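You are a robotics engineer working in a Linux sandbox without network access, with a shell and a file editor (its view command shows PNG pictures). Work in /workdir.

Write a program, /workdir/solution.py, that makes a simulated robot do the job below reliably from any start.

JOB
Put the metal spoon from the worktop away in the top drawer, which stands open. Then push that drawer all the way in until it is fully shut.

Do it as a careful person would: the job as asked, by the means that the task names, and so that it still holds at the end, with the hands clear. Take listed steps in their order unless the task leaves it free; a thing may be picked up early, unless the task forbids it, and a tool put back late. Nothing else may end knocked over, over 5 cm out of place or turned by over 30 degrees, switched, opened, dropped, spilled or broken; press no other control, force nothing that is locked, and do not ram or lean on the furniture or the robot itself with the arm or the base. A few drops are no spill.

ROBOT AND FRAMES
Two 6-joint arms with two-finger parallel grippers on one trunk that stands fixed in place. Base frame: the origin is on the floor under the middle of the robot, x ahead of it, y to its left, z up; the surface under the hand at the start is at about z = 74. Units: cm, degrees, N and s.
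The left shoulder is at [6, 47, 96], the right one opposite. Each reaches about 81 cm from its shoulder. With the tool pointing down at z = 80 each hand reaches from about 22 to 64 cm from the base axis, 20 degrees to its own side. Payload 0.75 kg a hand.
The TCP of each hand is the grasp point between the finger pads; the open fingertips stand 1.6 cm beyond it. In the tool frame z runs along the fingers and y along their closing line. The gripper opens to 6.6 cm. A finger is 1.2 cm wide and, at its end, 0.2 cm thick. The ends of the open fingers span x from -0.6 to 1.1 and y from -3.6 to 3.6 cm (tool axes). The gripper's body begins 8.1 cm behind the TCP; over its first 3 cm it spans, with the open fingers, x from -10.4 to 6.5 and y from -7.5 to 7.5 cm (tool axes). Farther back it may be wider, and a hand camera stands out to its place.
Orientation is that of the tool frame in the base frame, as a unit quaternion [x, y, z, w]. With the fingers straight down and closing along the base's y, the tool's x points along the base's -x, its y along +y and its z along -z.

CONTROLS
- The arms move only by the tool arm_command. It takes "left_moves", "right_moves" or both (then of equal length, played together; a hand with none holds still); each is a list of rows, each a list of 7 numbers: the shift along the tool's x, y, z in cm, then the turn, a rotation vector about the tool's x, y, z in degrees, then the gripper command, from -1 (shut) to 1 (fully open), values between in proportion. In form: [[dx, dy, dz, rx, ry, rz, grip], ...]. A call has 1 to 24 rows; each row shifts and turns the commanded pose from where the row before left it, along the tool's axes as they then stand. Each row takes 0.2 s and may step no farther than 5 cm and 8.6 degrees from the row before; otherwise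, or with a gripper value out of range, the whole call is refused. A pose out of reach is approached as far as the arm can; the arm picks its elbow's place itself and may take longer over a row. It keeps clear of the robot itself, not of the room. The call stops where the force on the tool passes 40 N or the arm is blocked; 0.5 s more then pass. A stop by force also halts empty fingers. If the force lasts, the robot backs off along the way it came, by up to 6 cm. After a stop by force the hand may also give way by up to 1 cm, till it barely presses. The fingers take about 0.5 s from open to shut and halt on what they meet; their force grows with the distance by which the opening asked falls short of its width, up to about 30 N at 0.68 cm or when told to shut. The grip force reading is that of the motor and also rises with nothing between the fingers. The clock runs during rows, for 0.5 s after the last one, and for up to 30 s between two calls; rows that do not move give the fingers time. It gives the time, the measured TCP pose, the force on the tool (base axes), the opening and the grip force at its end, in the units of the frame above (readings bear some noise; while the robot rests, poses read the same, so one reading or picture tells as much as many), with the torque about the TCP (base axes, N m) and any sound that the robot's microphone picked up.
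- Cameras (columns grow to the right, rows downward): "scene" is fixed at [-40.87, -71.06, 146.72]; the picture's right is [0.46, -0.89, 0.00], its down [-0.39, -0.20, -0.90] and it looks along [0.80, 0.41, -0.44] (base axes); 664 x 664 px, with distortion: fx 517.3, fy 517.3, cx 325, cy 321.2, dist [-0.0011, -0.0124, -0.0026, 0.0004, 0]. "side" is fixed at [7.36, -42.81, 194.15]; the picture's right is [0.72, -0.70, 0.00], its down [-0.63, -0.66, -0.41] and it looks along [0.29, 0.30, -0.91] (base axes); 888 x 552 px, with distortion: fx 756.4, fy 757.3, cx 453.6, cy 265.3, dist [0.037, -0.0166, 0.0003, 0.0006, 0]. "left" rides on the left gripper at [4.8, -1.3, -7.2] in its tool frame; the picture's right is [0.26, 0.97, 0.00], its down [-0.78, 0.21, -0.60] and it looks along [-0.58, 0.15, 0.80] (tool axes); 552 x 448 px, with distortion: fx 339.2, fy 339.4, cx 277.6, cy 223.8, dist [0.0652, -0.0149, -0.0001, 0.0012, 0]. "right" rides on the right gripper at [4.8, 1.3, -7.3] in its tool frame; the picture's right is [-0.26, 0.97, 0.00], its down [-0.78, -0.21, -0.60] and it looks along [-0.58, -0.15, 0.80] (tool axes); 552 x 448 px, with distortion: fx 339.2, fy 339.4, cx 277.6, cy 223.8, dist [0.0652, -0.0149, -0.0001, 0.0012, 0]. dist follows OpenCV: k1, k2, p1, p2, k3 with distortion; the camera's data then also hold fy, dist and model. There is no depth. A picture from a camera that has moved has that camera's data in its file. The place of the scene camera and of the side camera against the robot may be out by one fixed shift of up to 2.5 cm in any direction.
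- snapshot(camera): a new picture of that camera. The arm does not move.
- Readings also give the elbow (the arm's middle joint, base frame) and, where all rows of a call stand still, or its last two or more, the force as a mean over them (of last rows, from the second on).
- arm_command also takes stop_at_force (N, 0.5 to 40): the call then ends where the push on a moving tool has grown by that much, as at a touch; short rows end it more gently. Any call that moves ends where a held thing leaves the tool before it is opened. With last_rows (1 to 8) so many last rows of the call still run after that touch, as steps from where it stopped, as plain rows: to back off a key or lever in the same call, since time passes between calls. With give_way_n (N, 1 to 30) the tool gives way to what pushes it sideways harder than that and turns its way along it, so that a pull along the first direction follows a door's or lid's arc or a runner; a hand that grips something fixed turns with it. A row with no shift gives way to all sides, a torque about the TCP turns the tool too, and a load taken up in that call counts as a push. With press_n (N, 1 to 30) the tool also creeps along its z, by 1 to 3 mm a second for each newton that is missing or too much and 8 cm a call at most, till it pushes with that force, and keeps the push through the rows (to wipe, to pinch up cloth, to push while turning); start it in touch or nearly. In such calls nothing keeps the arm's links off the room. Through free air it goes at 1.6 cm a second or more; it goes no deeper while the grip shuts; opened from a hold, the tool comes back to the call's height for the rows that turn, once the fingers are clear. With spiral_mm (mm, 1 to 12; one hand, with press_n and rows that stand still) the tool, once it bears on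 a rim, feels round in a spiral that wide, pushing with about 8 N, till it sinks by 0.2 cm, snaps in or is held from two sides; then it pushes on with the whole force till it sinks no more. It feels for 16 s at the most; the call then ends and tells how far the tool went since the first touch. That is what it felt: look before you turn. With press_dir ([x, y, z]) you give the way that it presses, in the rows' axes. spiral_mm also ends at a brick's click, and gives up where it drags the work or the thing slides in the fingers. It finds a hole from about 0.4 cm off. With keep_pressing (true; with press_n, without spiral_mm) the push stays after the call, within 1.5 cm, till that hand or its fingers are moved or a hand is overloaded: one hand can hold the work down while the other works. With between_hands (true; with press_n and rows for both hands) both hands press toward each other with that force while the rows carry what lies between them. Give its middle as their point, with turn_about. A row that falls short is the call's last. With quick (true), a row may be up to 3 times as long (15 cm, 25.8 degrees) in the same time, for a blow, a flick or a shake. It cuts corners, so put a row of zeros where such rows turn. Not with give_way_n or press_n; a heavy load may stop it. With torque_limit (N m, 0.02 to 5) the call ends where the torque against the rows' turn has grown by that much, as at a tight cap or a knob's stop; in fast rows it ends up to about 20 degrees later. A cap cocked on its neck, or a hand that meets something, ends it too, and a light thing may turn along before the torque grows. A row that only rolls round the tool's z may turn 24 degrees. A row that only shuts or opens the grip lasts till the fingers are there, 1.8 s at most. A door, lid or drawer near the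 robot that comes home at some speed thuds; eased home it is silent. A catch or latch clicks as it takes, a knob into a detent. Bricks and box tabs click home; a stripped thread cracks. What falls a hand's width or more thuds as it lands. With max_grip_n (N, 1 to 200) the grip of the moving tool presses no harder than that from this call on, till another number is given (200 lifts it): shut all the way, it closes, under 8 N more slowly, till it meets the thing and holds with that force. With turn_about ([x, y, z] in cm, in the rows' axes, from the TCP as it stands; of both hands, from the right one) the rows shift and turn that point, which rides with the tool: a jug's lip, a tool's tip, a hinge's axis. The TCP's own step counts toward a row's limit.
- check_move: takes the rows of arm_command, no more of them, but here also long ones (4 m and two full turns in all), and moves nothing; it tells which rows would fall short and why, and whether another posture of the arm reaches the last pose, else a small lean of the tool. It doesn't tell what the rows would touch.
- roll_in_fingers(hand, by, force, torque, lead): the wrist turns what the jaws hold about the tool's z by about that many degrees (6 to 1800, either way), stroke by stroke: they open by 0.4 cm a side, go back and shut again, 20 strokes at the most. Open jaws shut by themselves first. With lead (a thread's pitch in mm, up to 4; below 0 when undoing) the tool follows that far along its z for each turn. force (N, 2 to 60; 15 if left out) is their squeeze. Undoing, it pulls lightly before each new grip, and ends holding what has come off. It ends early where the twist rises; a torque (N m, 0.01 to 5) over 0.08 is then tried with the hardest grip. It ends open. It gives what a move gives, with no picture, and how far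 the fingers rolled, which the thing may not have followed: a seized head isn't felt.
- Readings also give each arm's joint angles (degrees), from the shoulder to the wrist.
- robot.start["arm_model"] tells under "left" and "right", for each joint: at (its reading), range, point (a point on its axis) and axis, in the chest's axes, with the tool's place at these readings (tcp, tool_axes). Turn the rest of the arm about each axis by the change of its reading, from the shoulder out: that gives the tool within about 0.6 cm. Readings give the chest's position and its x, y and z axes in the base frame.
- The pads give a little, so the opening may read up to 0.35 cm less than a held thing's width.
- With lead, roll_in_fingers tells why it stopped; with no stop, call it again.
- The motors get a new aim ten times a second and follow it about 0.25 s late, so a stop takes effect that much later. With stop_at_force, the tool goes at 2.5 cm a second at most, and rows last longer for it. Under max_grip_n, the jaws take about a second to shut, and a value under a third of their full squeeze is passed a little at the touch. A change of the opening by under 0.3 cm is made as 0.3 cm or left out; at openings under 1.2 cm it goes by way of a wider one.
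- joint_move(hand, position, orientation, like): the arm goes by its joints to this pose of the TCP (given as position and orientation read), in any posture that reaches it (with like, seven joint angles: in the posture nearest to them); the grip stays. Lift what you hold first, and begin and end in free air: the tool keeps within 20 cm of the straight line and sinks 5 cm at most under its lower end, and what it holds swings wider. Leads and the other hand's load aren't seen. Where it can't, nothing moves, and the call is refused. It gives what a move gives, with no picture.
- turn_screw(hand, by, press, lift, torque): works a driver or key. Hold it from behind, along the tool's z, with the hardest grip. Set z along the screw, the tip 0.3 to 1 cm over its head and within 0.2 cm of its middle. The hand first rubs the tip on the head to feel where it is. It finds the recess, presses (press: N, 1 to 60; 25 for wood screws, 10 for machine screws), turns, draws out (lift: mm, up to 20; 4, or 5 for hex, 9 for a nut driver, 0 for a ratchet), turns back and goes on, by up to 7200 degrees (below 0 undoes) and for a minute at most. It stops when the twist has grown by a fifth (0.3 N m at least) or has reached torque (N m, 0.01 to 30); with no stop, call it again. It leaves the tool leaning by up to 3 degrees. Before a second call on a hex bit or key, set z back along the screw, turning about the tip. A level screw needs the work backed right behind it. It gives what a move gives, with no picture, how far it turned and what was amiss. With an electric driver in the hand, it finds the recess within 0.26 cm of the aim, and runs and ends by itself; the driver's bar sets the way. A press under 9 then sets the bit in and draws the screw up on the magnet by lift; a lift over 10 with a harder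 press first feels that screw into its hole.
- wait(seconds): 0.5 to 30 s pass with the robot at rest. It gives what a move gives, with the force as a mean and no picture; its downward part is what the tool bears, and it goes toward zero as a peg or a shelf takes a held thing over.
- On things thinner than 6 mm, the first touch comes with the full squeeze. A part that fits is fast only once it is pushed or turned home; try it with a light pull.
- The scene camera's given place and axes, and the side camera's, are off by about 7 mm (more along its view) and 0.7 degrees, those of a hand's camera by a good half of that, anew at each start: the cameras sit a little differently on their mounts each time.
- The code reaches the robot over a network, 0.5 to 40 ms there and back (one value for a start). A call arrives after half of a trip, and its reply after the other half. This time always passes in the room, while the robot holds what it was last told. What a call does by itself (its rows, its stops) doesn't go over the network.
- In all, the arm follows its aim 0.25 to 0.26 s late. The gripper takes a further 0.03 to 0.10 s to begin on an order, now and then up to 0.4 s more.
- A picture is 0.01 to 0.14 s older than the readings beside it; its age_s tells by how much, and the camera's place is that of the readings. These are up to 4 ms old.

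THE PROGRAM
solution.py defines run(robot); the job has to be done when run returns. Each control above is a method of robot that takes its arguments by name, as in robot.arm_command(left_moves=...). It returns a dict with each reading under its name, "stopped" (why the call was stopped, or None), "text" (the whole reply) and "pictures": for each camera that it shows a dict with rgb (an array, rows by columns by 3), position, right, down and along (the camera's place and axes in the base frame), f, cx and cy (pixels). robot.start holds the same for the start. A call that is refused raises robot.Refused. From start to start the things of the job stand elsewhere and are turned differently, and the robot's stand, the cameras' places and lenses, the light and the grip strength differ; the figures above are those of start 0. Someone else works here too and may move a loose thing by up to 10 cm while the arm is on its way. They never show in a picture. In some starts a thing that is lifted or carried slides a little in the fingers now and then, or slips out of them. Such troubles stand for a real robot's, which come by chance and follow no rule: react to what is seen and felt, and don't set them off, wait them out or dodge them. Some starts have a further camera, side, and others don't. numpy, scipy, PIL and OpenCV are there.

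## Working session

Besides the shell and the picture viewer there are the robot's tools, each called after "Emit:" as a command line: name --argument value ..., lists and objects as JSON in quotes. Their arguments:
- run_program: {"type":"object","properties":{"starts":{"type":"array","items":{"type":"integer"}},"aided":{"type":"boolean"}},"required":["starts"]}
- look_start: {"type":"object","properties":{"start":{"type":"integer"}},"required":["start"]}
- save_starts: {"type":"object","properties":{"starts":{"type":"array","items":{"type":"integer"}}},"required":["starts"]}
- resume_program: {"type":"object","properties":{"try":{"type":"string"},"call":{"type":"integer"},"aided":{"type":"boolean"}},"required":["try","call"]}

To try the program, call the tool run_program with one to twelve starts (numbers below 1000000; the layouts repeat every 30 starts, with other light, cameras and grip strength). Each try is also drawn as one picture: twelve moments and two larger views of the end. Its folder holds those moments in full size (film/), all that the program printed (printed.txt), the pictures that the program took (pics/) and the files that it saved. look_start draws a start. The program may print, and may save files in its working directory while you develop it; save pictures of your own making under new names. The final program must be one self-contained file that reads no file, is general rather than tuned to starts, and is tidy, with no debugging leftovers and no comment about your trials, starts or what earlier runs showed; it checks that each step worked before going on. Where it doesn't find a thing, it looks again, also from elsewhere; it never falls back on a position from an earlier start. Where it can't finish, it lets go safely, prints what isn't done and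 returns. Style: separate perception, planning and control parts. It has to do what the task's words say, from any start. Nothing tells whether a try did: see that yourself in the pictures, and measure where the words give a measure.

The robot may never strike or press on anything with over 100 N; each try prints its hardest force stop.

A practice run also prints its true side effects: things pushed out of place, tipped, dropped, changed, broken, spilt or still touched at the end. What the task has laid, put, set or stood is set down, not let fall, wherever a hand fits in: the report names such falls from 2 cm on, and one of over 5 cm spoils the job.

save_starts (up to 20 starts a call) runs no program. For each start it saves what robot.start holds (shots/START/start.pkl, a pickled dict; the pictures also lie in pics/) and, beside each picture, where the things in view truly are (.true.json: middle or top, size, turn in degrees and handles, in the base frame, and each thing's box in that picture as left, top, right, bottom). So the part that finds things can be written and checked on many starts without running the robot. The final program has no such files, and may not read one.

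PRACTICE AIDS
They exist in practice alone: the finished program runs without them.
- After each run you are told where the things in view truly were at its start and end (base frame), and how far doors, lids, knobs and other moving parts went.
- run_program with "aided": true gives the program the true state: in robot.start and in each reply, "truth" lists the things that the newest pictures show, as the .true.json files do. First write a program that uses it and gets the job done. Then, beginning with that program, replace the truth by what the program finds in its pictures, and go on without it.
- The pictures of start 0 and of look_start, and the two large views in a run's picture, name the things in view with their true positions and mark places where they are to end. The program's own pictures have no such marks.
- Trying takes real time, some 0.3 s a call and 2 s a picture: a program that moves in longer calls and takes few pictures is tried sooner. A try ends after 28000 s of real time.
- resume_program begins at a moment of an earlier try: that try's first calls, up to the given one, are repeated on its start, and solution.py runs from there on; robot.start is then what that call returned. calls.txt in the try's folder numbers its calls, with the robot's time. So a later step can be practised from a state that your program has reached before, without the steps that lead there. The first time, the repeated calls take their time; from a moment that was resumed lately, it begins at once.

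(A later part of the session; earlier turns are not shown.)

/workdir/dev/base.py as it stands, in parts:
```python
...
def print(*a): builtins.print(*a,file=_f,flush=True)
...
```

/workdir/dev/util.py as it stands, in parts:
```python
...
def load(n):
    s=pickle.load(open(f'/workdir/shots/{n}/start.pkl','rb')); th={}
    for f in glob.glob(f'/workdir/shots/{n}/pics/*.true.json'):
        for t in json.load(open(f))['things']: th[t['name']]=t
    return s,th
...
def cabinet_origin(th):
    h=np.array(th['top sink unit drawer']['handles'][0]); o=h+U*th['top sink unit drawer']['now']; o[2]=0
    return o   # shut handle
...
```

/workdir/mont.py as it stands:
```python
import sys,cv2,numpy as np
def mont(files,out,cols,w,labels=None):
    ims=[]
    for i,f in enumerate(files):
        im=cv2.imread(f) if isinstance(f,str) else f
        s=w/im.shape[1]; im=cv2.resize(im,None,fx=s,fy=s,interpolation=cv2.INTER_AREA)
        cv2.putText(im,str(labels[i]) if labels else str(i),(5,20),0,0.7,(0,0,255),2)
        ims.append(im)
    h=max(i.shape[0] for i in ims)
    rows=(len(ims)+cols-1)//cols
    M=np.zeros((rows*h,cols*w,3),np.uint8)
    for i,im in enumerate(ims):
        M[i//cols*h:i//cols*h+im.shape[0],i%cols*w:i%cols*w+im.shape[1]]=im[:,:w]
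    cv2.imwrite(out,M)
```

Emit:
run_program --starts '[33,34,36,42,43,48,49,51,54,57]' --aided true

```text
start 33: the program ran to its end; ended at 72 s after 54 calls; force stops 0; side effects: none; picture: runs/006_start33/film.png
truly, at the start (base frame, cm): spoon middle [52.2, -36.3, 91.9], turned -133.0 degrees; top sink unit drawer inside top [58.4, -15.3, 76.8], turned -135.0 degrees; top sink unit drawer middle [53.7, -10.6, 78.7], slid to 32.0 (shut 0.0, open 47.5); tub of dish soap paste middle [64.6, -49.0, 92.7], turned -135.0 degrees
truly, at the end (base frame, cm): spoon middle [66.4, -35.6, 77.7], turned 52.0 degrees; top sink unit drawer middle [76.3, -33.3, 78.7], slid to -0.0 (shut 0.0, open 47.5)
truly, parts that move: top sink unit drawer slides from 0 (shut) to 475 (open) mm: 320 at the start, 0 to 320 on the way, -0 at the end; second sink unit drawer slides from 0 (shut) to 475 (open) mm: 0 at the start, 0 to 0 on the way, 0 at the end; third sink unit drawer slides from 0 (shut) to 475 (open) mm: 0 at the start, 0 to 0 on the way, 0 at the end

start 34: the program ran to its end; ended at 75 s after 61 calls; force stops 0; side effects: none; picture: runs/006_start34/film.png
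truly, at the start (base frame, cm): spoon middle [42.7, -46.5, 91.9], turned 10.0 degrees; top sink unit drawer inside top [58.4, -15.3, 76.8], turned -135.0 degrees; top sink unit drawer middle [53.7, -10.6, 78.7], slid to 32.0 (shut 0.0, open 47.5); tub of dish soap paste middle [62.7, -47.2, 92.7], turned -135.0 degrees
truly, at the end (base frame, cm): spoon middle [65.9, -34.5, 77.7], turned 68.0 degrees; top sink unit drawer middle [76.3, -33.3, 78.7], slid to -0.0 (shut 0.0, open 47.5)
truly, parts that move: top sink unit drawer slides from 0 (shut) to 475 (open) mm: 320 at the start, 0 to 320.4 on the way, -0 at the end; second sink unit drawer slides from 0 (shut) to 475 (open) mm: 0 at the start, 0 to 0 on the way, 0 at the end; third sink unit drawer slides from 0 (shut) to 475 (open) mm: 0 at the start, 0 to 0 on the way, 0 at the end

start 36: the program ran to its end; ended at 73 s after 55 calls; force stops 0; side effects: none; picture: runs/006_start36/film.png
truly, at the start (base frame, cm): spoon middle [49.6, -40.4, 91.9], turned -100.0 degrees; top sink unit drawer inside top [58.4, -15.3, 76.8], turned -135.0 degrees; top sink unit drawer middle [53.7, -10.6, 78.7], slid to 32.0 (shut 0.0, open 47.5)
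truly, at the end (base frame, cm): spoon middle [66.4, -35.4, 77.7], turned 45.0 degrees; top sink unit drawer middle [76.3, -33.3, 78.7], slid to -0.0 (shut 0.0, open 47.5)
truly, parts that move: top sink unit drawer slides from 0 (shut) to 475 (open) mm: 320 at the start, 0 to 322.7 on the way, -0 at the end; second sink unit drawer slides from 0 (shut) to 475 (open) mm: 0 at the start, 0 to 0 on the way, 0 at the end; third sink unit drawer slides from 0 (shut) to 475 (open) mm: 0 at the start, 0 to 0 on the way, 0 at the end

start 42: the program ran to its end; ended at 67 s after 54 calls; force stops 0; side effects: none; picture: runs/006_start42/film.png
truly, at the start (base frame, cm): spoon middle [40.5, -45.9, 91.9], turned -60.0 degrees; top sink unit drawer inside top [58.4, -15.3, 76.8], turned -135.0 degrees; top sink unit drawer middle [53.7, -10.6, 78.7], slid to 32.0 (shut 0.0, open 47.5)
truly, at the end (base frame, cm): spoon middle [65.4, -37.0, 77.7], turned 43.0 degrees; top sink unit drawer middle [76.3, -33.3, 78.7], slid to -0.0 (shut 0.0, open 47.5)
truly, parts that move: top sink unit drawer slides from 0 (shut) to 475 (open) mm: 320 at the start, 0 to 320 on the way, -0 at the end; second sink unit drawer slides from 0 (shut) to 475 (open) mm: 0 at the start, 0 to 0 on the way, 0 at the end; third sink unit drawer slides from 0 (shut) to 475 (open) mm: 0 at the start, 0 to 0 on the way, 0 at the end

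start 43: the program ran to its end; ended at 80 s after 57 calls; force stops 0; side effects: none; picture: runs/006_start43/film.png
truly, at the start (base frame, cm): spoon middle [43.7, -49.3, 91.9], turned -177.0 degrees; top sink unit drawer inside top [58.4, -15.3, 76.8], turned -135.0 degrees; top sink unit drawer middle [53.7, -10.6, 78.7], slid to 32.0 (shut 0.0, open 47.5)
truly, at the end (base frame, cm): spoon middle [66.0, -34.7, 77.7], turned 43.0 degrees; top sink unit drawer middle [76.3, -33.3, 78.7], slid to -0.0 (shut 0.0, open 47.5)
truly, parts that move: top sink unit drawer slides from 0 (shut) to 475 (open) mm: 320 at the start, -0 to 320 on the way, -0 at the end; second sink unit drawer slides from 0 (shut) to 475 (open) mm: 0 at the start, 0 to 0 on the way, 0 at the end; third sink unit drawer slides from 0 (shut) to 475 (open) mm: 0 at the start, 0 to 0 on the way, 0 at the end

start 48: the program ran to its end; ended at 71 s after 54 calls; force stops 0; side effects: none; picture: runs/006_start48/film.png
truly, at the start (base frame, cm): spoon middle [54.2, -43.9, 91.9], turned -102.0 degrees; top sink unit drawer inside top [61.9, -11.8, 76.8], turned -135.0 degrees; top sink unit drawer middle [57.2, -7.1, 78.7], slid to 32.0 (shut 0.0, open 47.5); tub of dish soap paste middle [73.5, -45.3, 92.7], turned -135.0 degrees
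truly, at the end (base frame, cm): spoon middle [69.7, -31.7, 77.7], turned 44.0 degrees; top sink unit drawer middle [79.9, -29.7, 78.7], slid to -0.0 (shut 0.0, open 47.5)
truly, parts that move: top sink unit drawer slides from 0 (shut) to 475 (open) mm: 320 at the start, 0 to 322.9 on the way, -0 at the end; second sink unit drawer slides from 0 (shut) to 475 (open) mm: 0 at the start, 0 to 0 on the way, 0 at the end; third sink unit drawer slides from 0 (shut) to 475 (open) mm: 0 at the start, 0 to 0 on the way, 0 at the end

start 49: the program ran to its end; ended at 69 s after 54 calls; force stops 0; side effects: none; picture: runs/006_start49/film.png
truly, at the start (base frame, cm): spoon middle [33.2, -48.6, 91.9], turned 35.0 degrees; top sink unit drawer inside top [58.4, -15.3, 76.8], turned -135.0 degrees; top sink unit drawer middle [53.7, -10.6, 78.7], slid to 32.0 (shut 0.0, open 47.5); tub of dish soap paste middle [63.4, -55.4, 92.7], turned -135.0 degrees
truly, at the end (base frame, cm): spoon middle [66.4, -35.4, 77.7], turned 45.0 degrees; top sink unit drawer middle [76.3, -33.3, 78.7], slid to -0.0 (shut 0.0, open 47.5)
truly, parts that move: top sink unit drawer slides from 0 (shut) to 475 (open) mm: 320 at the start, 0 to 320.6 on the way, -0 at the end; second sink unit drawer slides from 0 (shut) to 475 (open) mm: 0 at the start, 0 to 0 on the way, 0 at the end; third sink unit drawer slides from 0 (shut) to 475 (open) mm: 0 at the start, 0 to 0 on the way, 0 at the end

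start 51: the program ran to its end; ended at 79 s after 62 calls; force stops 0; side effects: none; picture: runs/006_start51/film.png
truly, at the start (base frame, cm): spoon middle [53.9, -41.2, 91.9], turned -82.0 degrees; top sink unit drawer inside top [58.4, -15.3, 76.8], turned -135.0 degrees; top sink unit drawer middle [53.7, -10.6, 78.7], slid to 32.0 (shut 0.0, open 47.5); tap spout middle [44.4, -97.0, 118.2], turned to 0.0 degrees (shut 0.0, open 60.0); tap lever middle [45.7, -106.8, 98.2], turned to 0.0 degrees (shut 0.0, open 40.0); plug middle [62.9, -88.7, 92.6], turned -135.0 degrees
truly, at the end (base frame, cm): spoon middle [66.6, -36.2, 77.7], turned 40.0 degrees; top sink unit drawer middle [76.3, -33.3, 78.7], slid to -0.0 (shut 0.0, open 47.5)
truly, parts that move: top sink unit drawer slides from 0 (shut) to 475 (open) mm: 320 at the start, -0 to 325 on the way, -0 at the end; tap spout turns from 0 (shut) to 60 (open) degrees: 0 at the start, 0 to 0 on the way, 0 at the end; tap lever turns from 0 (shut) to 40 (open) degrees: 0 at the start, 0 to 0 on the way, 0 at the end; second sink unit drawer slides from 0 (shut) to 475 (open) mm: 0 at the start, 0 to 0 on the way, 0 at the end; third sink unit drawer slides from 0 (shut) to 475 (open) mm: 0 at the start, 0 to 0 on the way, 0 at the end

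start 54: the program ran to its end; ended at 74 s after 55 calls; force stops 0; side effects: none; picture: runs/006_start54/film.png
truly, at the start (base frame, cm): spoon middle [50.2, -34.8, 91.9], turned -91.0 degrees; top sink unit drawer inside top [61.9, -11.8, 76.8], turned -135.0 degrees; top sink unit drawer middle [57.2, -7.1, 78.7], slid to 32.0 (shut 0.0, open 47.5); tub of dish soap paste middle [67.0, -51.8, 92.7], turned -135.0 degrees
truly, at the end (base frame, cm): spoon middle [69.9, -31.7, 77.7], turned 41.0 degrees; top sink unit drawer middle [79.9, -29.7, 78.7], slid to -0.0 (shut 0.0, open 47.5)
truly, parts that move: top sink unit drawer slides from 0 (shut) to 475 (open) mm: 320 at the start, -0 to 320 on the way, -0 at the end; second sink unit drawer slides from 0 (shut) to 475 (open) mm: 0 at the start, 0 to 0 on the way, 0 at the end; third sink unit drawer slides from 0 (shut) to 475 (open) mm: 0 at the start, 0 to 0 on the way, 0 at the end

start 57: the program ran to its end; ended at 77 s after 56 calls; force stops 0; side effects: none; picture: runs/006_start57/film.png
truly, at the start (base frame, cm): spoon middle [51.1, -44.2, 91.9], turned -103.0 degrees; top sink unit drawer inside top [58.4, -15.3, 76.8], turned -135.0 degrees; top sink unit drawer middle [53.7, -10.6, 78.7], slid to 32.0 (shut 0.0, open 47.5); tap spout middle [44.4, -97.0, 118.2], turned to 0.0 degrees (shut 0.0, open 60.0)
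truly, at the end (base frame, cm): spoon middle [65.0, -34.4, 77.7], turned 56.0 degrees; top sink unit drawer middle [76.3, -33.3, 78.7], slid to -0.0 (shut 0.0, open 47.5)
truly, parts that move: top sink unit drawer slides from 0 (shut) to 475 (open) mm: 320 at the start, -0 to 320 on the way, -0 at the end; tap spout turns from 0 (shut) to 60 (open) degrees: 0 at the start, 0 to 0 on the way, 0 at the end; second sink unit drawer slides from 0 (shut) to 475 (open) mm: 0 at the start, 0 to 0 on the way, 0 at the end; third sink unit drawer slides from 0 (shut) to 475 (open) mm: 0 at the start, 0 to 0 on the way, 0 at the end
```

```bash
cd /workdir/dev; cat > t4.py <<'E'
from util import *
for f in sorted(glob.glob('../runs/00[56]*/log.pkl')):
    log=pickle.load(open(f,'rb')); out=[];prev=None;held=False
    for tag,r,P in log:
        if tag.startswith('snap'): continue
        sp=[t for t in r['truth'] if t['name']=='spoon']
        if not sp: continue
        sp=sp[0]; c=np.array(sp['centre'])
        if tag in('hover','mid','low') and prev is not None and np.linalg.norm(c-prev)>1: out.append(f'MOVED@{tag} {c-prev}')
        prev=c
        if tag in('close','lift','carry','lower','open') or r['stopped']:
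            from scipy.spatial.transform import Rotation as Rot
            R=Rot.from_quat(r['right_orientation']).as_matrix(); d=R.T@(c-r['right_position']); h=np.degrees(np.arctan2(-R[1,0],-R[0,0]))
            out.append(f"{tag[:3]} w{r['right_gripper_width']} {d.round(1)} y{(sp['yaw']-h+180)%360-180:.0f} t{sp['tilt']} {r['stopped'] or ''}")
    print(f.split('/')[2][4:],'|'.join(out))
E
python3 t4.py
```

```text
start2 clo w0.48 [-0.  -0.   0.8] y0 t1 |lif w0.48 [-0.   0.   0.7] y-1 t3 |car w0.48 [ 0.2 -0.2  0.6] y-0 t2 |low w0.48 [ 0.1 -0.1  0.6] y-1 t1 |ope w3.28 [ 0.1 -0.3  0.7] y-1 t4 
start23 MOVED@low [ 7.  -3.7  0. ]|clo w0.61 [-0.1 -0.1  0.8] y-0 t12 |lif w0.61 [-0.1 -0.2  0.9] y-4 t14 |car w0.59 [-0.3 -0.2  0.8] y-4 t24 |car w0.59 [-0.3 -0.1  0.8] y-4 t26 |low w0.58 [-0.4 -0.1  0.9] y-4 t23 |ope w3.22 [-0.3 -0.1  0.8] y-4 t17 
start9 clo w0.47 [ 0.1 -0.   0.8] y0 t1 |lif w0.47 [ 0.1 -0.   0.8] y0 t1 |car w0.47 [0.  0.2 0.6] y1 t9 |low w0.47 [0.1 0.3 0.7] y1 t2 |ope w3.28 [0.1 0.3 0.8] y-0 t0 
start33 clo w0.48 [ 0.1 -0.   0.8] y7 t0 |lif w0.48 [0.1 0.  0.8] y6 t1 |car w0.48 [0.2 0.  0.8] y7 t2 |car w0.48 [ 0.3 -0.1  0.8] y7 t0 |low w0.48 [ 0.3 -0.2  0.8] y7 t2 |ope w3.24 [ 0.2 -1.4  0.7] y7 t17 
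start34 MOVED@low [2.8 6.7 0. ]|clo w0.0 [-0.   0.4  0. ] y11 t91 |lif w0.0 [-0.   0.4  0. ] y11 t91 |car w0.0 [ 0.   0.3 -0. ] y11 t89 |low w0.0 [-0.1  0.5 -0.1] y11 t90 |ope w3.29 [-0.1  1.1  0.7] y23 t4 
start36 clo w0.51 [-0.  -0.   0.7] y-1 t0 |lif w0.51 [ 0.  -0.   0.8] y-1 t4 |car w0.51 [ 0.1 -0.1  0.8] y-1 t2 |car w0.51 [ 0.1 -0.2  0.7] y-1 t3 |low w0.51 [ 0.1 -0.2  0.7] y-0 t3 |ope w3.3 [ 0.2 -0.   0.8] y0 t4 
start42 clo w0.5 [0.1 0.1 0.8] y0 t1 |lif w0.5 [0.2 0.  0.7] y1 t3 |car w0.42 [ 0.4 -0.2  0.5] y1 t60 |car w0.42 [ 0.4 -0.4  0.4] y-0 t61 |low w0.42 [ 0.5 -0.4  0.5] y-2 t41 |ope w3.3 [ 2.  -0.9  5.2] y-2 t17 
start43 clo w0.5 [ 0.2 -0.1  0.6] y-3 t2 |lif w0.5 [ 0.2 -0.2  0.7] y-2 t3 |car w0.5 [0.3 0.4 0.6] y-3 t9 |car w0.5 [0.  0.7 0.5] y-1 t9 |low w0.5 [-0.1  0.7  0.5] y-2 t9 |ope w3.25 [-0.1 -0.3  0.7] y-2 t14 
start48 clo w0.45 [0.2 0.  0.7] y0 t1 |lif w0.45 [0.3 0.  0.8] y-1 t1 |car w0.45 [ 0.1 -0.   0.8] y-2 t3 |car w0.45 [0.1 0.1 1. ] y-1 t6 |low w0.45 [ 0.2 -0.1  0.9] y-1 t3 |ope w3.18 [0.2 0.8 0.9] y-1 t17 
start49 clo w0.52 [-0.2  0.   0.7] y-0 t4 |lif w0.52 [-0.2  0.1  0.7] y-0 t5 |car w0.52 [-0.1  0.   0.7] y-0 t2 |low w0.51 [-0.1 -0.   0.7] y-0 t3 |ope w3.3 [-0.1  0.3  0.7] y-0 t0 
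start51 MOVED@low [-6.8  1.4  0. ]|clo w0.44 [ 0.1 -0.2  0.7] y-4 t14 |lif w0.44 [ 0.1 -0.1  0.7] y-4 t18 |car w0.44 [ 0.5 -0.4  0.7] y-4 t17 |car w0.44 [ 0.5 -0.7  0.7] y-4 t18 |low w0.43 [ 0.5 -0.7  0.7] y-4 t18 |ope w3.28 [0.5 0.  0.7] y-5 t17 
start54 clo w0.56 [ 0.2 -0.1  0.7] y-0 t6 |lif w0.56 [ 0.3 -0.1  0.7] y-0 t10 |car w0.54 [-0.1  0.2  0.6] y-1 t13 |car w0.54 [-0.   0.3  0.6] y-2 t16 |low w0.54 [-0.   0.3  0.6] y-3 t12 |ope w3.23 [-0.  -0.8  0.7] y-4 t14 
start57 clo w0.49 [0.  0.  0.7] y-2 t2 |lif w0.13 [0.3 0.4 0.3] y7 t94 |car w0.13 [0.3 0.5 0.4] y11 t100 |car w0.13 [0.5 0.3 0.3] y11 t100 |low w0.13 [0.4 0.3 0.3] y9 t100 |ope w3.31 [0.5 1.  0.7] y11 t8 
```

```bash
cd /workdir/dev; grep -v 'survey\|park' ../runs/006_start42/trace.txt | sed '/front/,$d' | cut -c1-170 | tail -17; grep  'press\|close\|ease' ../runs/006_start34/trace.txt | cut -c1-170 | head -6; cat > t5.py <<'E'
from util import *
ims=[];lab=[]
for run in ('006_start42','006_start34','006_start57','006_start36'):
    log=pickle.load(open(f'../runs/{run}/log.pkl','rb'))
    L=[(tag,P['right']) for tag,r,P in log if tag[5:] in('touch','closed','held','placed') and 'right' in P]
    for t,p in L: ims.append(p['rgb'][...,::-1].copy()); lab.append(run[9:]+t[4:])
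mont(ims,'../v/a.png',7,270,lab)
E
python3 t5.py
```

```text
mid     t=11.8 p=[ 38.17 -42.31 101.88] h=-68 ln=[0. 0.] F=[10.3, 1.7, 4.8] w=6.59 q=[  8.  -6. 105.   0.  81.  76.] dr=32.0 sp=[40.5, -45.9, 91.9],0 
low     t=13.5 p=[ 40.53 -45.87  96.03] h=-60 ln=[1. 1.] F=[2.0, 2.0, 6.6] w=4.3 q=[  2.  -0. 110.   1.  70.  62.] dr=32.0 sp=[40.5, -45.9, 91.9],0 
press   t=15.6 p=[ 40.55 -45.93  94.21] h=-60 ln=[1. 1.] F=[2.6, 0.3, 6.5] w=4.3 q=[  1.   1. 112.   1.  66.  61.] dr=32.0 sp=[40.5, -45.9, 91.9],0 
press   t=17.7 p=[ 40.64 -45.95  92.64] h=-60 ln=[1. 1.] F=[5.3, 0.1, 12.8] w=4.33 q=[  1.   3. 113.   1.  63.  61.] dr=32.0 sp=[40.5, -45.9, 91.9],0 
press   t=19.9 p=[ 40.63 -45.96  92.63] h=-60 ln=[1. 1.] F=[3.9, 1.1, 12.0] w=4.3 q=[  1.   3. 113.   1.  63.  61.] dr=32.0 sp=[40.5, -45.9, 91.9],0 
ease    t=20.6 p=[ 40.61 -45.96  92.64] h=-60 ln=[1. 1.] F=[-0.9, -0.3, 2.7] w=4.28 q=[  1.   3. 113.   1.  63.  61.] dr=32.0 sp=[40.5, -45.9, 91.9],0 
close   t=21.9 p=[ 40.58 -45.93  92.65] h=-60 ln=[1. 1.] F=[-0.4, 0.3, 1.7] w=0.5 q=[  1.   3. 113.   1.  63.  61.] dr=32.0 sp=[40.6, -45.8, 91.9],1 
lift    t=23.4 p=[ 40.37 -45.96  98.34] h=-60 ln=[-2. -0.] F=[0.0, -1.3, -10.2] w=0.5 q=[  2.   0. 105.   0.  77.  62.] dr=32.0 sp=[40.3, -45.8, 97.6],3 
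carry   t=28.8 p=[ 44.52 -18.24  99.45] h=45 ln=[ 2. -0.] F=[-15.6, -12.4, -8.6] w=0.42 q=[37. 24. 68. -1. 86. -8.] dr=32.0 sp=[44.4, -18.7, 99.0],60 
carry   t=29.9 p=[ 43.03 -12.94  98.92] h=45 ln=[ 2. -1.] F=[-15.8, -15.6, -7.6] w=0.42 q=[43. 30. 61. -2. 89. -2.] dr=32.0 sp=[43.0, -13.5, 98.5],61 
lower   t=32.8 p=[ 43.42 -12.18  83.21] h=46 ln=[1. 1.] F=[2.2, 2.6, 10.5] w=0.42 q=[43. 39. 76. -0. 64. -2.] dr=32.0 sp=[43.4, -12.8, 82.7],41 
press   t=34.9 p=[ 43.33 -12.25  83.04] h=46 ln=[1. 0.] F=[3.0, 4.2, 10.5] w=0.42 q=[43. 39. 76. -0. 64. -2.] dr=32.0 sp=[43.4, -12.8, 82.5],39 
press   t=37.0 p=[ 43.32 -12.26  82.93] h=45 ln=[1. 1.] F=[2.7, 4.2, 10.0] w=0.4 q=[43. 39. 76.  0. 64. -2.] dr=32.0 sp=[43.4, -12.8, 82.4],39 
open    t=38.8 p=[ 43.29 -12.24  82.92] h=45 ln=[1. 1.] F=[-1.1, -0.4, 0.7] w=3.3 q=[43. 39. 76.  0. 64. -2.] dr=32.0 sp=[42.6, -14.2, 77.7],17 
rise    t=40.1 p=[ 42.82 -12.9   84.14] h=45 ln=[-2. -2.] F=[-2.8, -2.6, -7.6] w=3.3 q=[43. 39. 74. -0. 70. -2.] dr=32.0 sp=[42.6, -14.2, 77.7],17 
rise    t=42.2 p=[ 36.25 -19.52 100.54] h=45 ln=[1. 1.] F=[12.8, 11.6, 1.1] w=6.59 q=[42.  9. 89. -0. 81. -3.] dr=32.0 sp=[42.6, -14.2, 77.7],17 
every row is in reach
press   t=22.7 p=[ 45.61 -39.94  93.34] h=17 ln=[0. 0.] F=[4.1, 0.3, 6.4] w=4.29 q=[10. 12. 99.  0. 69. -7.] dr=32.0 sp=[45.5, -39.8, 91.9],17 
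press   t=24.8 p=[ 45.62 -39.96  92.59] h=17 ln=[0. 0.] F=[-0.2, -0.8, 7.4] w=4.29 q=[ 10.  13. 100.   0.  67.  -8.] dr=32.0 sp=[45.5, -39.8, 91.9],17 
press   t=26.9 p=[ 45.62 -39.96  92.59] h=17 ln=[0. 0.] F=[0.0, 0.1, 7.0] w=4.29 q=[ 10.  13. 100.   0.  67.  -8.] dr=32.0 sp=[45.5, -39.8, 91.9],17 
ease    t=27.7 p=[ 45.39 -39.96  92.63] h=17 ln=[-0.  0.] F=[-9.8, -2.1, -1.5] w=4.29 q=[ 10.  13. 100.   0.  68.  -7.] dr=32.0 sp=[45.5, -39.8, 91.9],17 
close   t=29.1 p=[ 45.38 -39.98  92.63] h=17 ln=[-0. -0.] F=[-5.3, -2.0, 0.2] w=0.0 q=[ 10.  13. 100.   0.  68.  -7.] dr=32.0 sp=[45.3, -39.6, 92.6],91 
press   t=39.6 p=[ 43.35 -12.56  79.88] h=45 ln=[1. 0.] F=[1.0, 0.9, 4.0] w=0.0 q=[43. 42. 78. -1. 60. -2.] dr=32.0 sp=[43.1, -12.1, 80.0],90 
```

View /workdir/v/a.png

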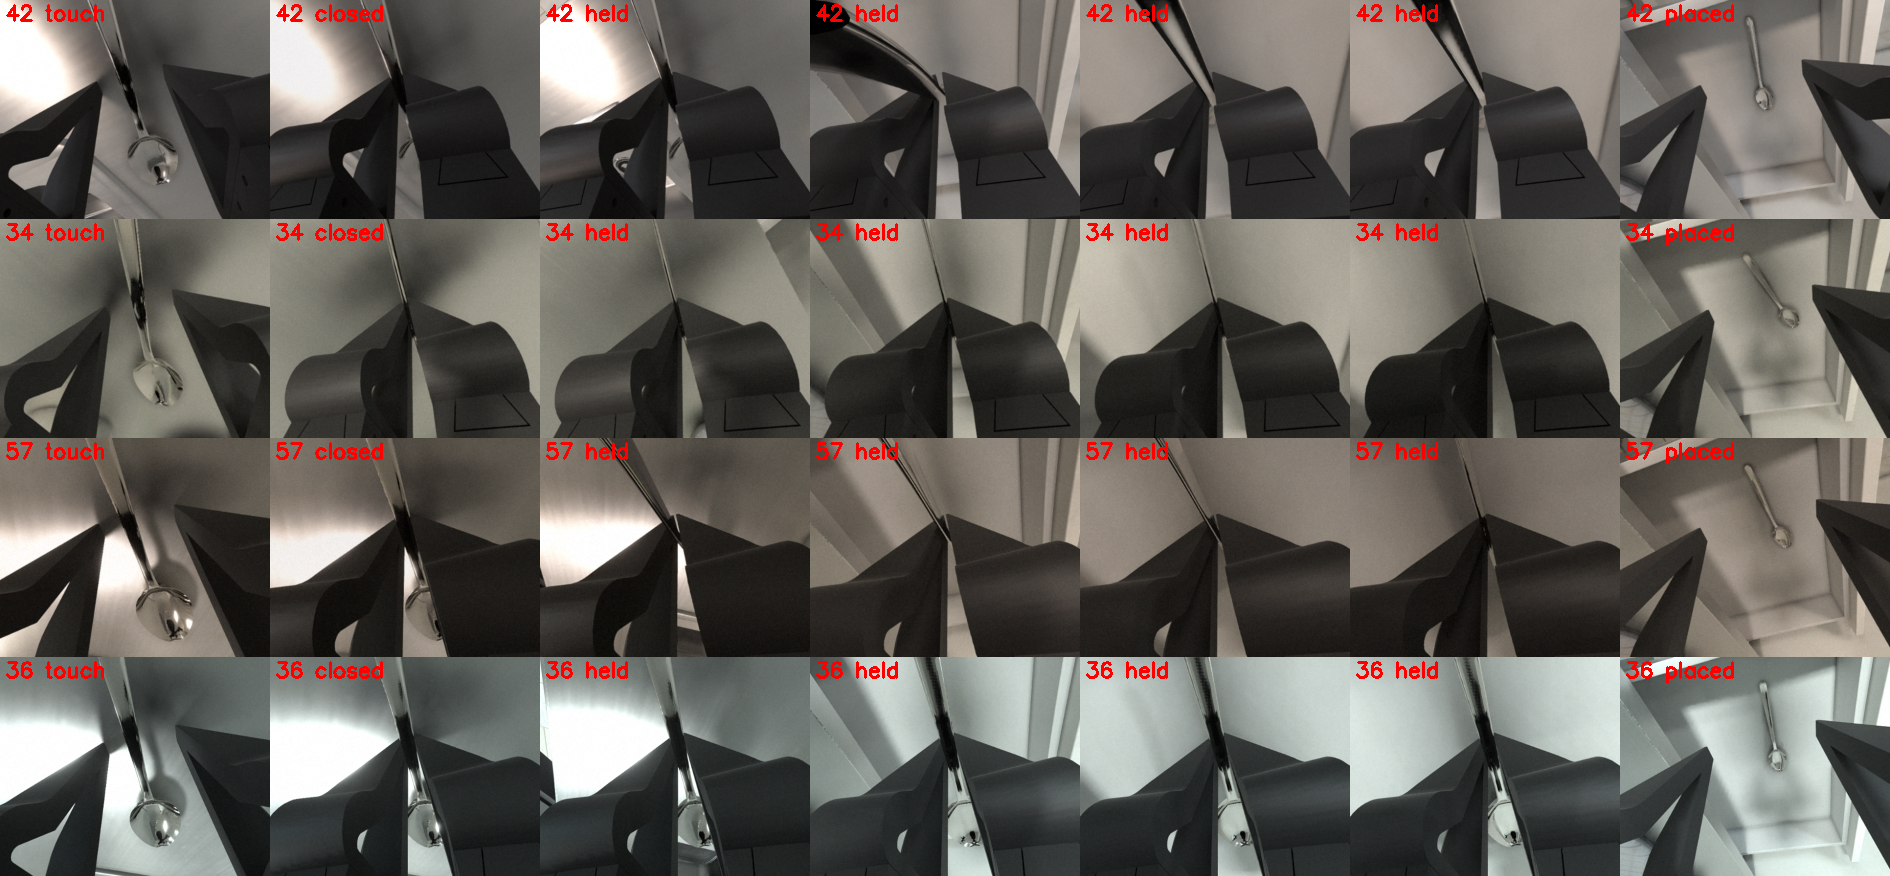

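```bash
cd /workdir; mkdir -p src; cat > src/00_head.py <<'E'
"""Put the metal spoon away in the open top drawer, then push the drawer shut.

Parts: geometry, perception (pictures to places), planning (places to poses),
control (poses to robot calls) and the job that ties them together.
Lengths are in cm, angles in degrees, forces in N.
"""
import copy
from typing import NamedTuple

import cv2
import numpy as np
from scipy import fft, ndimage
from scipy.spatial.transform import Rotation

E
cat > src/10_geometry.py <<'E'
# ------------------------------------------------------------------ geometry

UP = np.array([0.0, 0.0, 1.0])

# The sink unit in its own frame: u runs inward from the worktop's front edge,
# v to the left from the top drawer's middle, z up from the floor.
WORKTOP_Z, WORKTOP_UNDER_Z, WORKTOP_END_V = 91.0, 88.1, 30.3
SINK_U, SINK_V = 9.2, -40.6
FRONT_U, FRONT_BACK_U, FRONT_HALF = 3.7, 5.5, 27.5
FRONT_TOP_Z, FRONT_FOOT_Z = 87.9, 73.6
BOX_U, BOX_HALF, BOX_OUTER_HALF = 6.9, 23.0, 24.5
BOX_TOP_Z, BOX_FLOOR_Z = 85.0, 76.8
BAR_U, BAR_HALF, TOP_BAR_Z, SECOND_BAR_Z = 0.3, 9.0, 80.5, 65.9
FULL_TRAVEL = 47.5

# The spoon in its own frame: x runs from its middle toward the bowl.
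SPOON_HALF = 9.45
BOWL_X, BOWL_AXES, BOWL_RIM_Z = 6.4, (3.05, 1.95), 1.65
HANDLE_X = (-9.45, -7.5, -5.0, -2.6, 0.0, 3.3)
HANDLE_HALF = (0.62, 0.65, 0.6, 0.52, 0.42, 0.33)
HANDLE_Z = (0.35, 0.15, 0.4, 0.85, 1.3, 1.65)


def level(heading):
    """Level unit vector(s) at the given heading(s)."""
    angle = np.radians(heading)
    return np.stack([np.cos(angle), np.sin(angle), np.zeros_like(angle)], -1)


def bearing(vector):
    return np.degrees(np.arctan2(vector[1], vector[0]))


def wrap(angle, period=360):
    return (angle + period / 2) % period - period / 2


def level_axes(heading):
    """Rows: ahead, left and up at the given heading."""
    return np.array([level(heading), level(heading + 90), UP])


def normalised(vectors):
    return vectors / np.linalg.norm(vectors, axis=-1, keepdims=True)


def at_height(point, z):
    return np.array([point[0], point[1], z])


class Unit(NamedTuple):
    """Where the sink unit stands, and how far its top drawer is out."""
    origin: np.ndarray
    heading: float
    opening: float

    def to_base(self, u, v, z):
        return self.origin + np.array([u, v, z]) @ level_axes(self.heading)

    def to_local(self, points):
        return (points - self.origin) @ level_axes(self.heading).T


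class Spoon(NamedTuple):
    """A sighting: the middle on the surface below, the way to the bowl."""
    middle: np.ndarray
    heading: float
    score: float

    def point(self, x):
        return self.middle + x * level(self.heading)


E
cat > src/20_views.py <<'E'
# --------------------------------------------------------- perception: views

class View:
    """One picture with its camera, and how far that camera's pose may be out."""

    def __init__(self, name, picture):
        self.on_hand = name in ("left", "right")
        self.turn_error, self.shift_error = (3.0, 0.6) if self.on_hand else (0.6, 1.6)
        self.rgb = np.ascontiguousarray(picture["rgb"], np.uint8)
        self.position = np.array(picture["position"], float)
        self.axes = np.array([picture[k] for k in ("right", "down", "along")], float)
        self.focal = np.array([picture["f"], picture.get("fy", picture["f"])], float)
        self.centre = np.array([picture["cx"], picture["cy"]], float)
        self.dist = np.array(picture.get("dist", np.zeros(5)), float)
        self.gray = cv2.cvtColor(self.rgb, cv2.COLOR_RGB2GRAY).astype(np.float32)
        self.clear = self._not_robot()

    def _not_robot(self):
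        """The robot is the only thing in the room that is both dark and broad."""
        smooth = cv2.GaussianBlur(self.gray, (0, 0), 1.0)
        dark = (smooth < 0.45 * np.percentile(smooth, 85)).astype(np.uint8)
        broad = cv2.morphologyEx(dark, cv2.MORPH_OPEN, disc(11 if self.on_hand else 4))
        tips = dark & cv2.dilate(broad, disc(16 if self.on_hand else 6))
        return cv2.dilate(tips, disc(4 if self.on_hand else 2)) == 0

    def moved(self, turn, shift):
        view = copy.copy(self)
        view.axes = self.axes @ turn.T
        view.position = self.position + shift
        return view

    def project(self, points):
        local = (points - self.position) @ self.axes.T
        flat = local[..., :2] / np.maximum(local[..., 2:], 1e-3)
        x, y = flat[..., 0], flat[..., 1]
        k1, k2, p1, p2, k3 = self.dist
        r2 = np.minimum(x * x + y * y, 1.5)
        gain = 1 + r2 * (k1 + r2 * (k2 + r2 * k3))
        bent = np.stack([x * gain + 2 * p1 * x * y + p2 * (r2 + 2 * x * x),
                         y * gain + 2 * p2 * x * y + p1 * (r2 + 2 * y * y)], -1)
        return np.where(local[..., 2:] > 1, bent * self.focal + self.centre, -1e3)

    def rays(self, pixels):
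        flat = ((pixels - self.centre) / self.focal).reshape(-1, 1, 2)
        flat = cv2.undistortPoints(flat, np.eye(3), self.dist).reshape(pixels.shape)
        return normalised(np.concatenate([flat, np.ones_like(flat[..., :1])], -1) @ self.axes)

    def straight_edges(self):
        """The rays to both ends of each straight edge that is not the robot's."""
        gray = cv2.GaussianBlur(self.gray, (0, 0), 0.6)
        gray = np.clip(gray * 160 / max(np.percentile(gray, 75), 1), 0, 255).astype(np.uint8)
        found = cv2.createLineSegmentDetector(cv2.LSD_REFINE_STD, 0.8, 0.6, 1.0).detect(gray)[0]
        if found is None:
            return np.zeros((0, 2, 3))
        ends = found.reshape(-1, 2, 2).astype(float)
        column, row = ends.mean(1).T
        clear = ndimage.map_coordinates(self.clear, [row, column], order=0, mode="nearest")
        keep = clear & (np.linalg.norm(ends[:, 1] - ends[:, 0], axis=1) > 12)
        return self.rays(ends)[keep]


def disc(radius):
    return cv2.getStructuringElement(cv2.MORPH_ELLIPSE, (2 * radius + 1,) * 2)


E
cat > src/30_unit.py <<'E'
# ------------------------------------------------- perception: the sink unit

class Edge(NamedTuple):
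    """A level edge of the unit, running along u (axis 0) or v (axis 1)."""
    axis: int
    offset: float
    z: float
    start: float
    end: float
    slides: bool


UNIT_EDGES = [
    Edge(1, 0, WORKTOP_Z, -50, WORKTOP_END_V, False),
    Edge(1, 0, WORKTOP_UNDER_Z, -50, WORKTOP_END_V, False),
    Edge(0, WORKTOP_END_V, WORKTOP_Z, 0, 45, False),
    Edge(0, SINK_V, WORKTOP_Z, SINK_U + 2, 45, False),
    Edge(1, SINK_U, WORKTOP_Z, SINK_V - 25, SINK_V - 2, False),
    Edge(1, FRONT_U, FRONT_FOOT_Z, -50, -FRONT_HALF, False),
    Edge(1, BAR_U, SECOND_BAR_Z, -BAR_HALF, BAR_HALF, False),
    Edge(1, BAR_U, TOP_BAR_Z, -BAR_HALF, BAR_HALF, True),
    Edge(1, FRONT_U, FRONT_TOP_Z, -FRONT_HALF, FRONT_HALF, True),
    Edge(1, FRONT_BACK_U, FRONT_TOP_Z, -FRONT_HALF, FRONT_HALF, True),
    Edge(1, FRONT_U, FRONT_FOOT_Z, -FRONT_HALF, FRONT_HALF, True),
    Edge(1, BOX_U, BOX_TOP_Z, -BOX_HALF, BOX_HALF, True),
    Edge(1, BOX_U, BOX_FLOOR_Z, -BOX_HALF, BOX_HALF, True),
] + [Edge(0, side * half, z, BOX_U, BOX_U + 28, True) for side in (-1, 1) for half, z in
     ((BOX_OUTER_HALF, BOX_TOP_Z), (BOX_HALF, BOX_TOP_Z), (BOX_HALF, BOX_FLOOR_Z))]


def misalignment(edges, directions):
    """Angle by which each edge misses the vanishing point of each direction."""
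    normals = normalised(np.cross(edges[:, 0], edges[:, 1]))
    middles = normalised(edges.sum(1))
    sine = np.abs(directions @ normals.T) / np.sqrt(1.0001 - (directions @ middles.T) ** 2)
    return np.degrees(sine)


def squareness(edges, frames, tolerance):
    """Share of all edge length that runs along the axes of each frame."""
    length = np.linalg.norm(edges[:, 0] - edges[:, 1], axis=1)
    miss = misalignment(edges, frames).min(-2)
    return np.exp(-0.5 * (miss / tolerance) ** 2) @ length / (length.sum() + 1.0)


def square_up(view, edges, heading):
    """The turn of the camera that sets the room's edges square to the heading."""
    axes, best = level_axes(heading), np.zeros(3)
    steps = np.stack(np.meshgrid(*[np.arange(-6, 7)] * 3), -1).reshape(-1, 3)
    span = np.array([1, 1, 1]) * view.turn_error / 2
    for step, tolerance in ((span, 1.3), (span / 5, 0.6)):
        turns = best + steps * step
        frames = axes @ Rotation.from_rotvec(turns, degrees=True).as_matrix()
        prior = 0.006 * ((turns / view.turn_error) ** 2).sum(1)
        best = turns[np.argmax(squareness(edges, frames, tolerance) - prior)]
    return Rotation.from_rotvec(best, degrees=True)


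def likely_headings(views, edges):
    """Headings for a unit that faces the robot, from the room's main directions."""
    angles = np.arange(0, 90, 0.5)
    frames = np.array([level_axes(a) for a in angles])
    votes = sum(squareness(e, frames, 1 + v.turn_error / 1.5) for v, e in zip(views, edges))
    peaks = np.flatnonzero(votes == ndimage.maximum_filter1d(votes, 41, mode="wrap"))
    peaks = peaks[np.argsort(-votes[peaks])[:2]]
    return [h for a in angles[peaks] for h in a + np.arange(-180, 91, 90) if abs(h) < 100]


def edge_support(position, edges, heading, us, vs, openings):
    """Length of the unit's edges that a view bears out, per [u, v, opening]."""
    axes = level_axes(heading)
    runs = misalignment(edges, axes[:2]) < 2.5
    below = (edges[..., 2] < -0.15).all(1)
    step = us[1] - us[0]
    shifts = np.round(openings / step).astype(int)
    grids = (us[0] + step * np.arange(-shifts.max(), len(us)), vs)
    maps = np.zeros((2, len(grids[0]), len(vs)), np.float32)
    for edge in UNIT_EDGES:
        rays = edges[runs[edge.axis] & below]
        ends = (position + rays * (edge.z - position[2]) / rays[..., 2:]) @ axes.T
        along, across = ends[..., edge.axis], ends[..., 1 - edge.axis].mean(1, keepdims=True)
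        overlap = (np.minimum(along.max(1, keepdims=True), grids[edge.axis] + edge.end)
                   - np.maximum(along.min(1, keepdims=True), grids[edge.axis] + edge.start))
        near = np.exp(-0.5 * ((across - grids[1 - edge.axis] - edge.offset) / (0.3 + step / 3)) ** 2)
        support = np.minimum(np.maximum(overlap, 0).T @ near, edge.end - edge.start)
        maps[int(edge.slides)] += support.T if edge.axis else support
    rows = np.arange(len(us)) + shifts.max()
    return maps[0][rows][..., None] + maps[1][rows[:, None] - shifts].transpose(0, 2, 1)


def with_play(support, play):
    """Support where the camera may be out by about `play` grid steps."""
    reach = int(np.ceil(2 * play))
    for axis in (0, 1):
        shifted = (np.roll(support, k, axis) * (1 - 0.04 * (k / play) ** 2)
                   for k in range(-reach, reach + 1))
        support = np.maximum.reduce(list(shifted))
    return support


class UnitFit(NamedTuple):
    unit: Unit
    views: list
    support: float
    rival: float


def fit_unit(views, edges, heading, centre, span, step, openings):
    """Best place of the unit near `centre`, and the views set right against it."""
    turns = [square_up(v, e, heading) for v, e in zip(views, edges)]
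    axes = level_axes(heading)
    us, vs = ((axes @ centre)[:2, None] + np.arange(-span, span + step / 2, step))
    each = [edge_support(v.position, e @ t.as_matrix().T, heading, us, vs, openings)
            for v, e, t in zip(views, edges, turns)]
    total = sum(with_play(s, v.shift_error / step) for s, v in zip(each, views))
    i, j, k = np.unravel_index(np.argmax(total), total.shape)
    distance = np.hypot(us[:, None] - us[i], vs - vs[j])
    others = (distance > 6)[..., None] | (np.abs(openings - openings[k]) > 5)

    places, weights = [], []
    for view, support in zip(views, each):
        near = support[..., k] * np.maximum(1 - 0.04 * (distance / view.shift_error) ** 2, 0)
        a, b = np.unravel_index(np.argmax(near), near.shape)
        places.append(np.array([us[a], vs[b], 0]) @ axes)
        weights.append(near[a, b] ** 2 + 1e-6)
    weights = np.array(weights)
    origin = np.average(places, 0, weights / [v.shift_error ** 2 for v in views])
    twist = np.average([t.as_rotvec(degrees=True)[2] for t in turns], 0,
                       weights / [v.turn_error ** 2 for v in views])
    righted = [v.moved(t.as_matrix(), origin - p) for v, t, p in zip(views, turns, places)]
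    unit = Unit(origin, heading - twist, openings[k])
    return UnitFit(unit, righted, total[i, j, k], total[others].max(initial=0))


def find_unit(views):
    """The unit with its drawer out, or None where the views leave doubt."""
    edges = [view.straight_edges() for view in views]
    openings = np.arange(12, FULL_TRAVEL + 1)
    fits = sorted((fit_unit(views, edges, heading, np.array([55.0, 0, 0]), 60, 1.0, openings)
                   for heading in likely_headings(views, edges)), key=lambda fit: -fit.support)
    best = fits[0]
    rival = max([best.rival] + [fit.support for fit in fits[1:]])
    unit = best.unit
    fine = fit_unit(views, edges, unit.heading, unit.origin, 8, 0.5,
                    unit.opening + np.arange(-3, 3.1, 0.5))
    return fine._replace(support=best.support, rival=rival)


E
cat > dev/mod.py <<'E'
import glob,types,os
os.environ['OMP_NUM_THREADS']='1'
S=types.ModuleType('S'); import sys; sys.modules['S']=S
exec(compile(''.join(open(f).read() for f in sorted(glob.glob('/workdir/src/*.py'))),'src','exec'),S.__dict__)
E
cat > dev/tu.py <<'E'
from mod import S
from util import *
import time,os
sets=sys.argv[1].split(';')
def err(f,th):
    o=cabinet_origin(th)-0.3*U; u=f.unit
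    return np.r_[(u.origin-o)@np.array([U,V]).T,u.heading+45,u.opening-32]
for names in sets:
    rows=[];t=time.time()
    for n in sorted(int(d) for d in os.listdir('../shots')):
        s,th=load(n); Vs=[S.View(c,p) for c,p in s['pictures'].items() if c in names.split(',')]
        f=S.find_unit(Vs); e=err(f,th); rows.append(np.r_[n,e,f.support,f.rival/f.support])
    rows=np.array(rows); bad=(np.abs(rows[:,1:5])>[3.5,3.5,2.5,2]).any(1)
    print(names,'t',round((time.time()-t)/len(rows),1),'rms',np.sqrt((rows[~bad,1:5]**2).mean(0)),'max',np.abs(rows[~bad,1:5]).max(0),'support',np.percentile(rows[~bad,5],[0,10,50]),'ratio',np.percentile(rows[~bad,6],[50,90,100]))
    for r in rows[bad]: print('  bad',r)
E
cd dev; python3 tu.py 'scene;scene,left,right;scene,side,left,right'
```

```text
scene t 0.3 rms [1.22 1.63 0.36 0.55] max [2.72 3.41 0.68 2.  ] support [275.68 327.93 426.82] ratio [0.84 0.94 1.  ]
  bad [  2.   -12.31   1.42  -0.06 -13.   347.98   0.99]
  bad [  4.     1.64   2.28  -0.56   4.5  298.69   0.84]
  bad [  7.    11.19  -8.59   0.06 -16.5  282.14   0.97]
  bad [ 16.     4.71   1.13   0.62   1.   399.94   0.95]
  bad [ 21.     3.65   3.26  -0.62   0.5  331.86   0.85]
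  bad [ 29.    -2.22   2.27   0.82   2.5  361.9    0.85]
scene,left,right t 0.5 rms [0.75 0.95 0.38 0.58] max [1.92 2.12 0.69 1.5 ] support [507.41 570.85 759.39] ratio [0.81 0.87 0.96]
  bad [ 21.     1.53   4.11  -0.55   0.5  541.1    0.82]
scene,side,left,right t 0.9 rms [0.8  0.86 0.22 0.46] max [1.67 2.07 0.43 1.5 ] support [ 684.57  952.61 1126.94] ratio [0.81 0.84 0.89]
```

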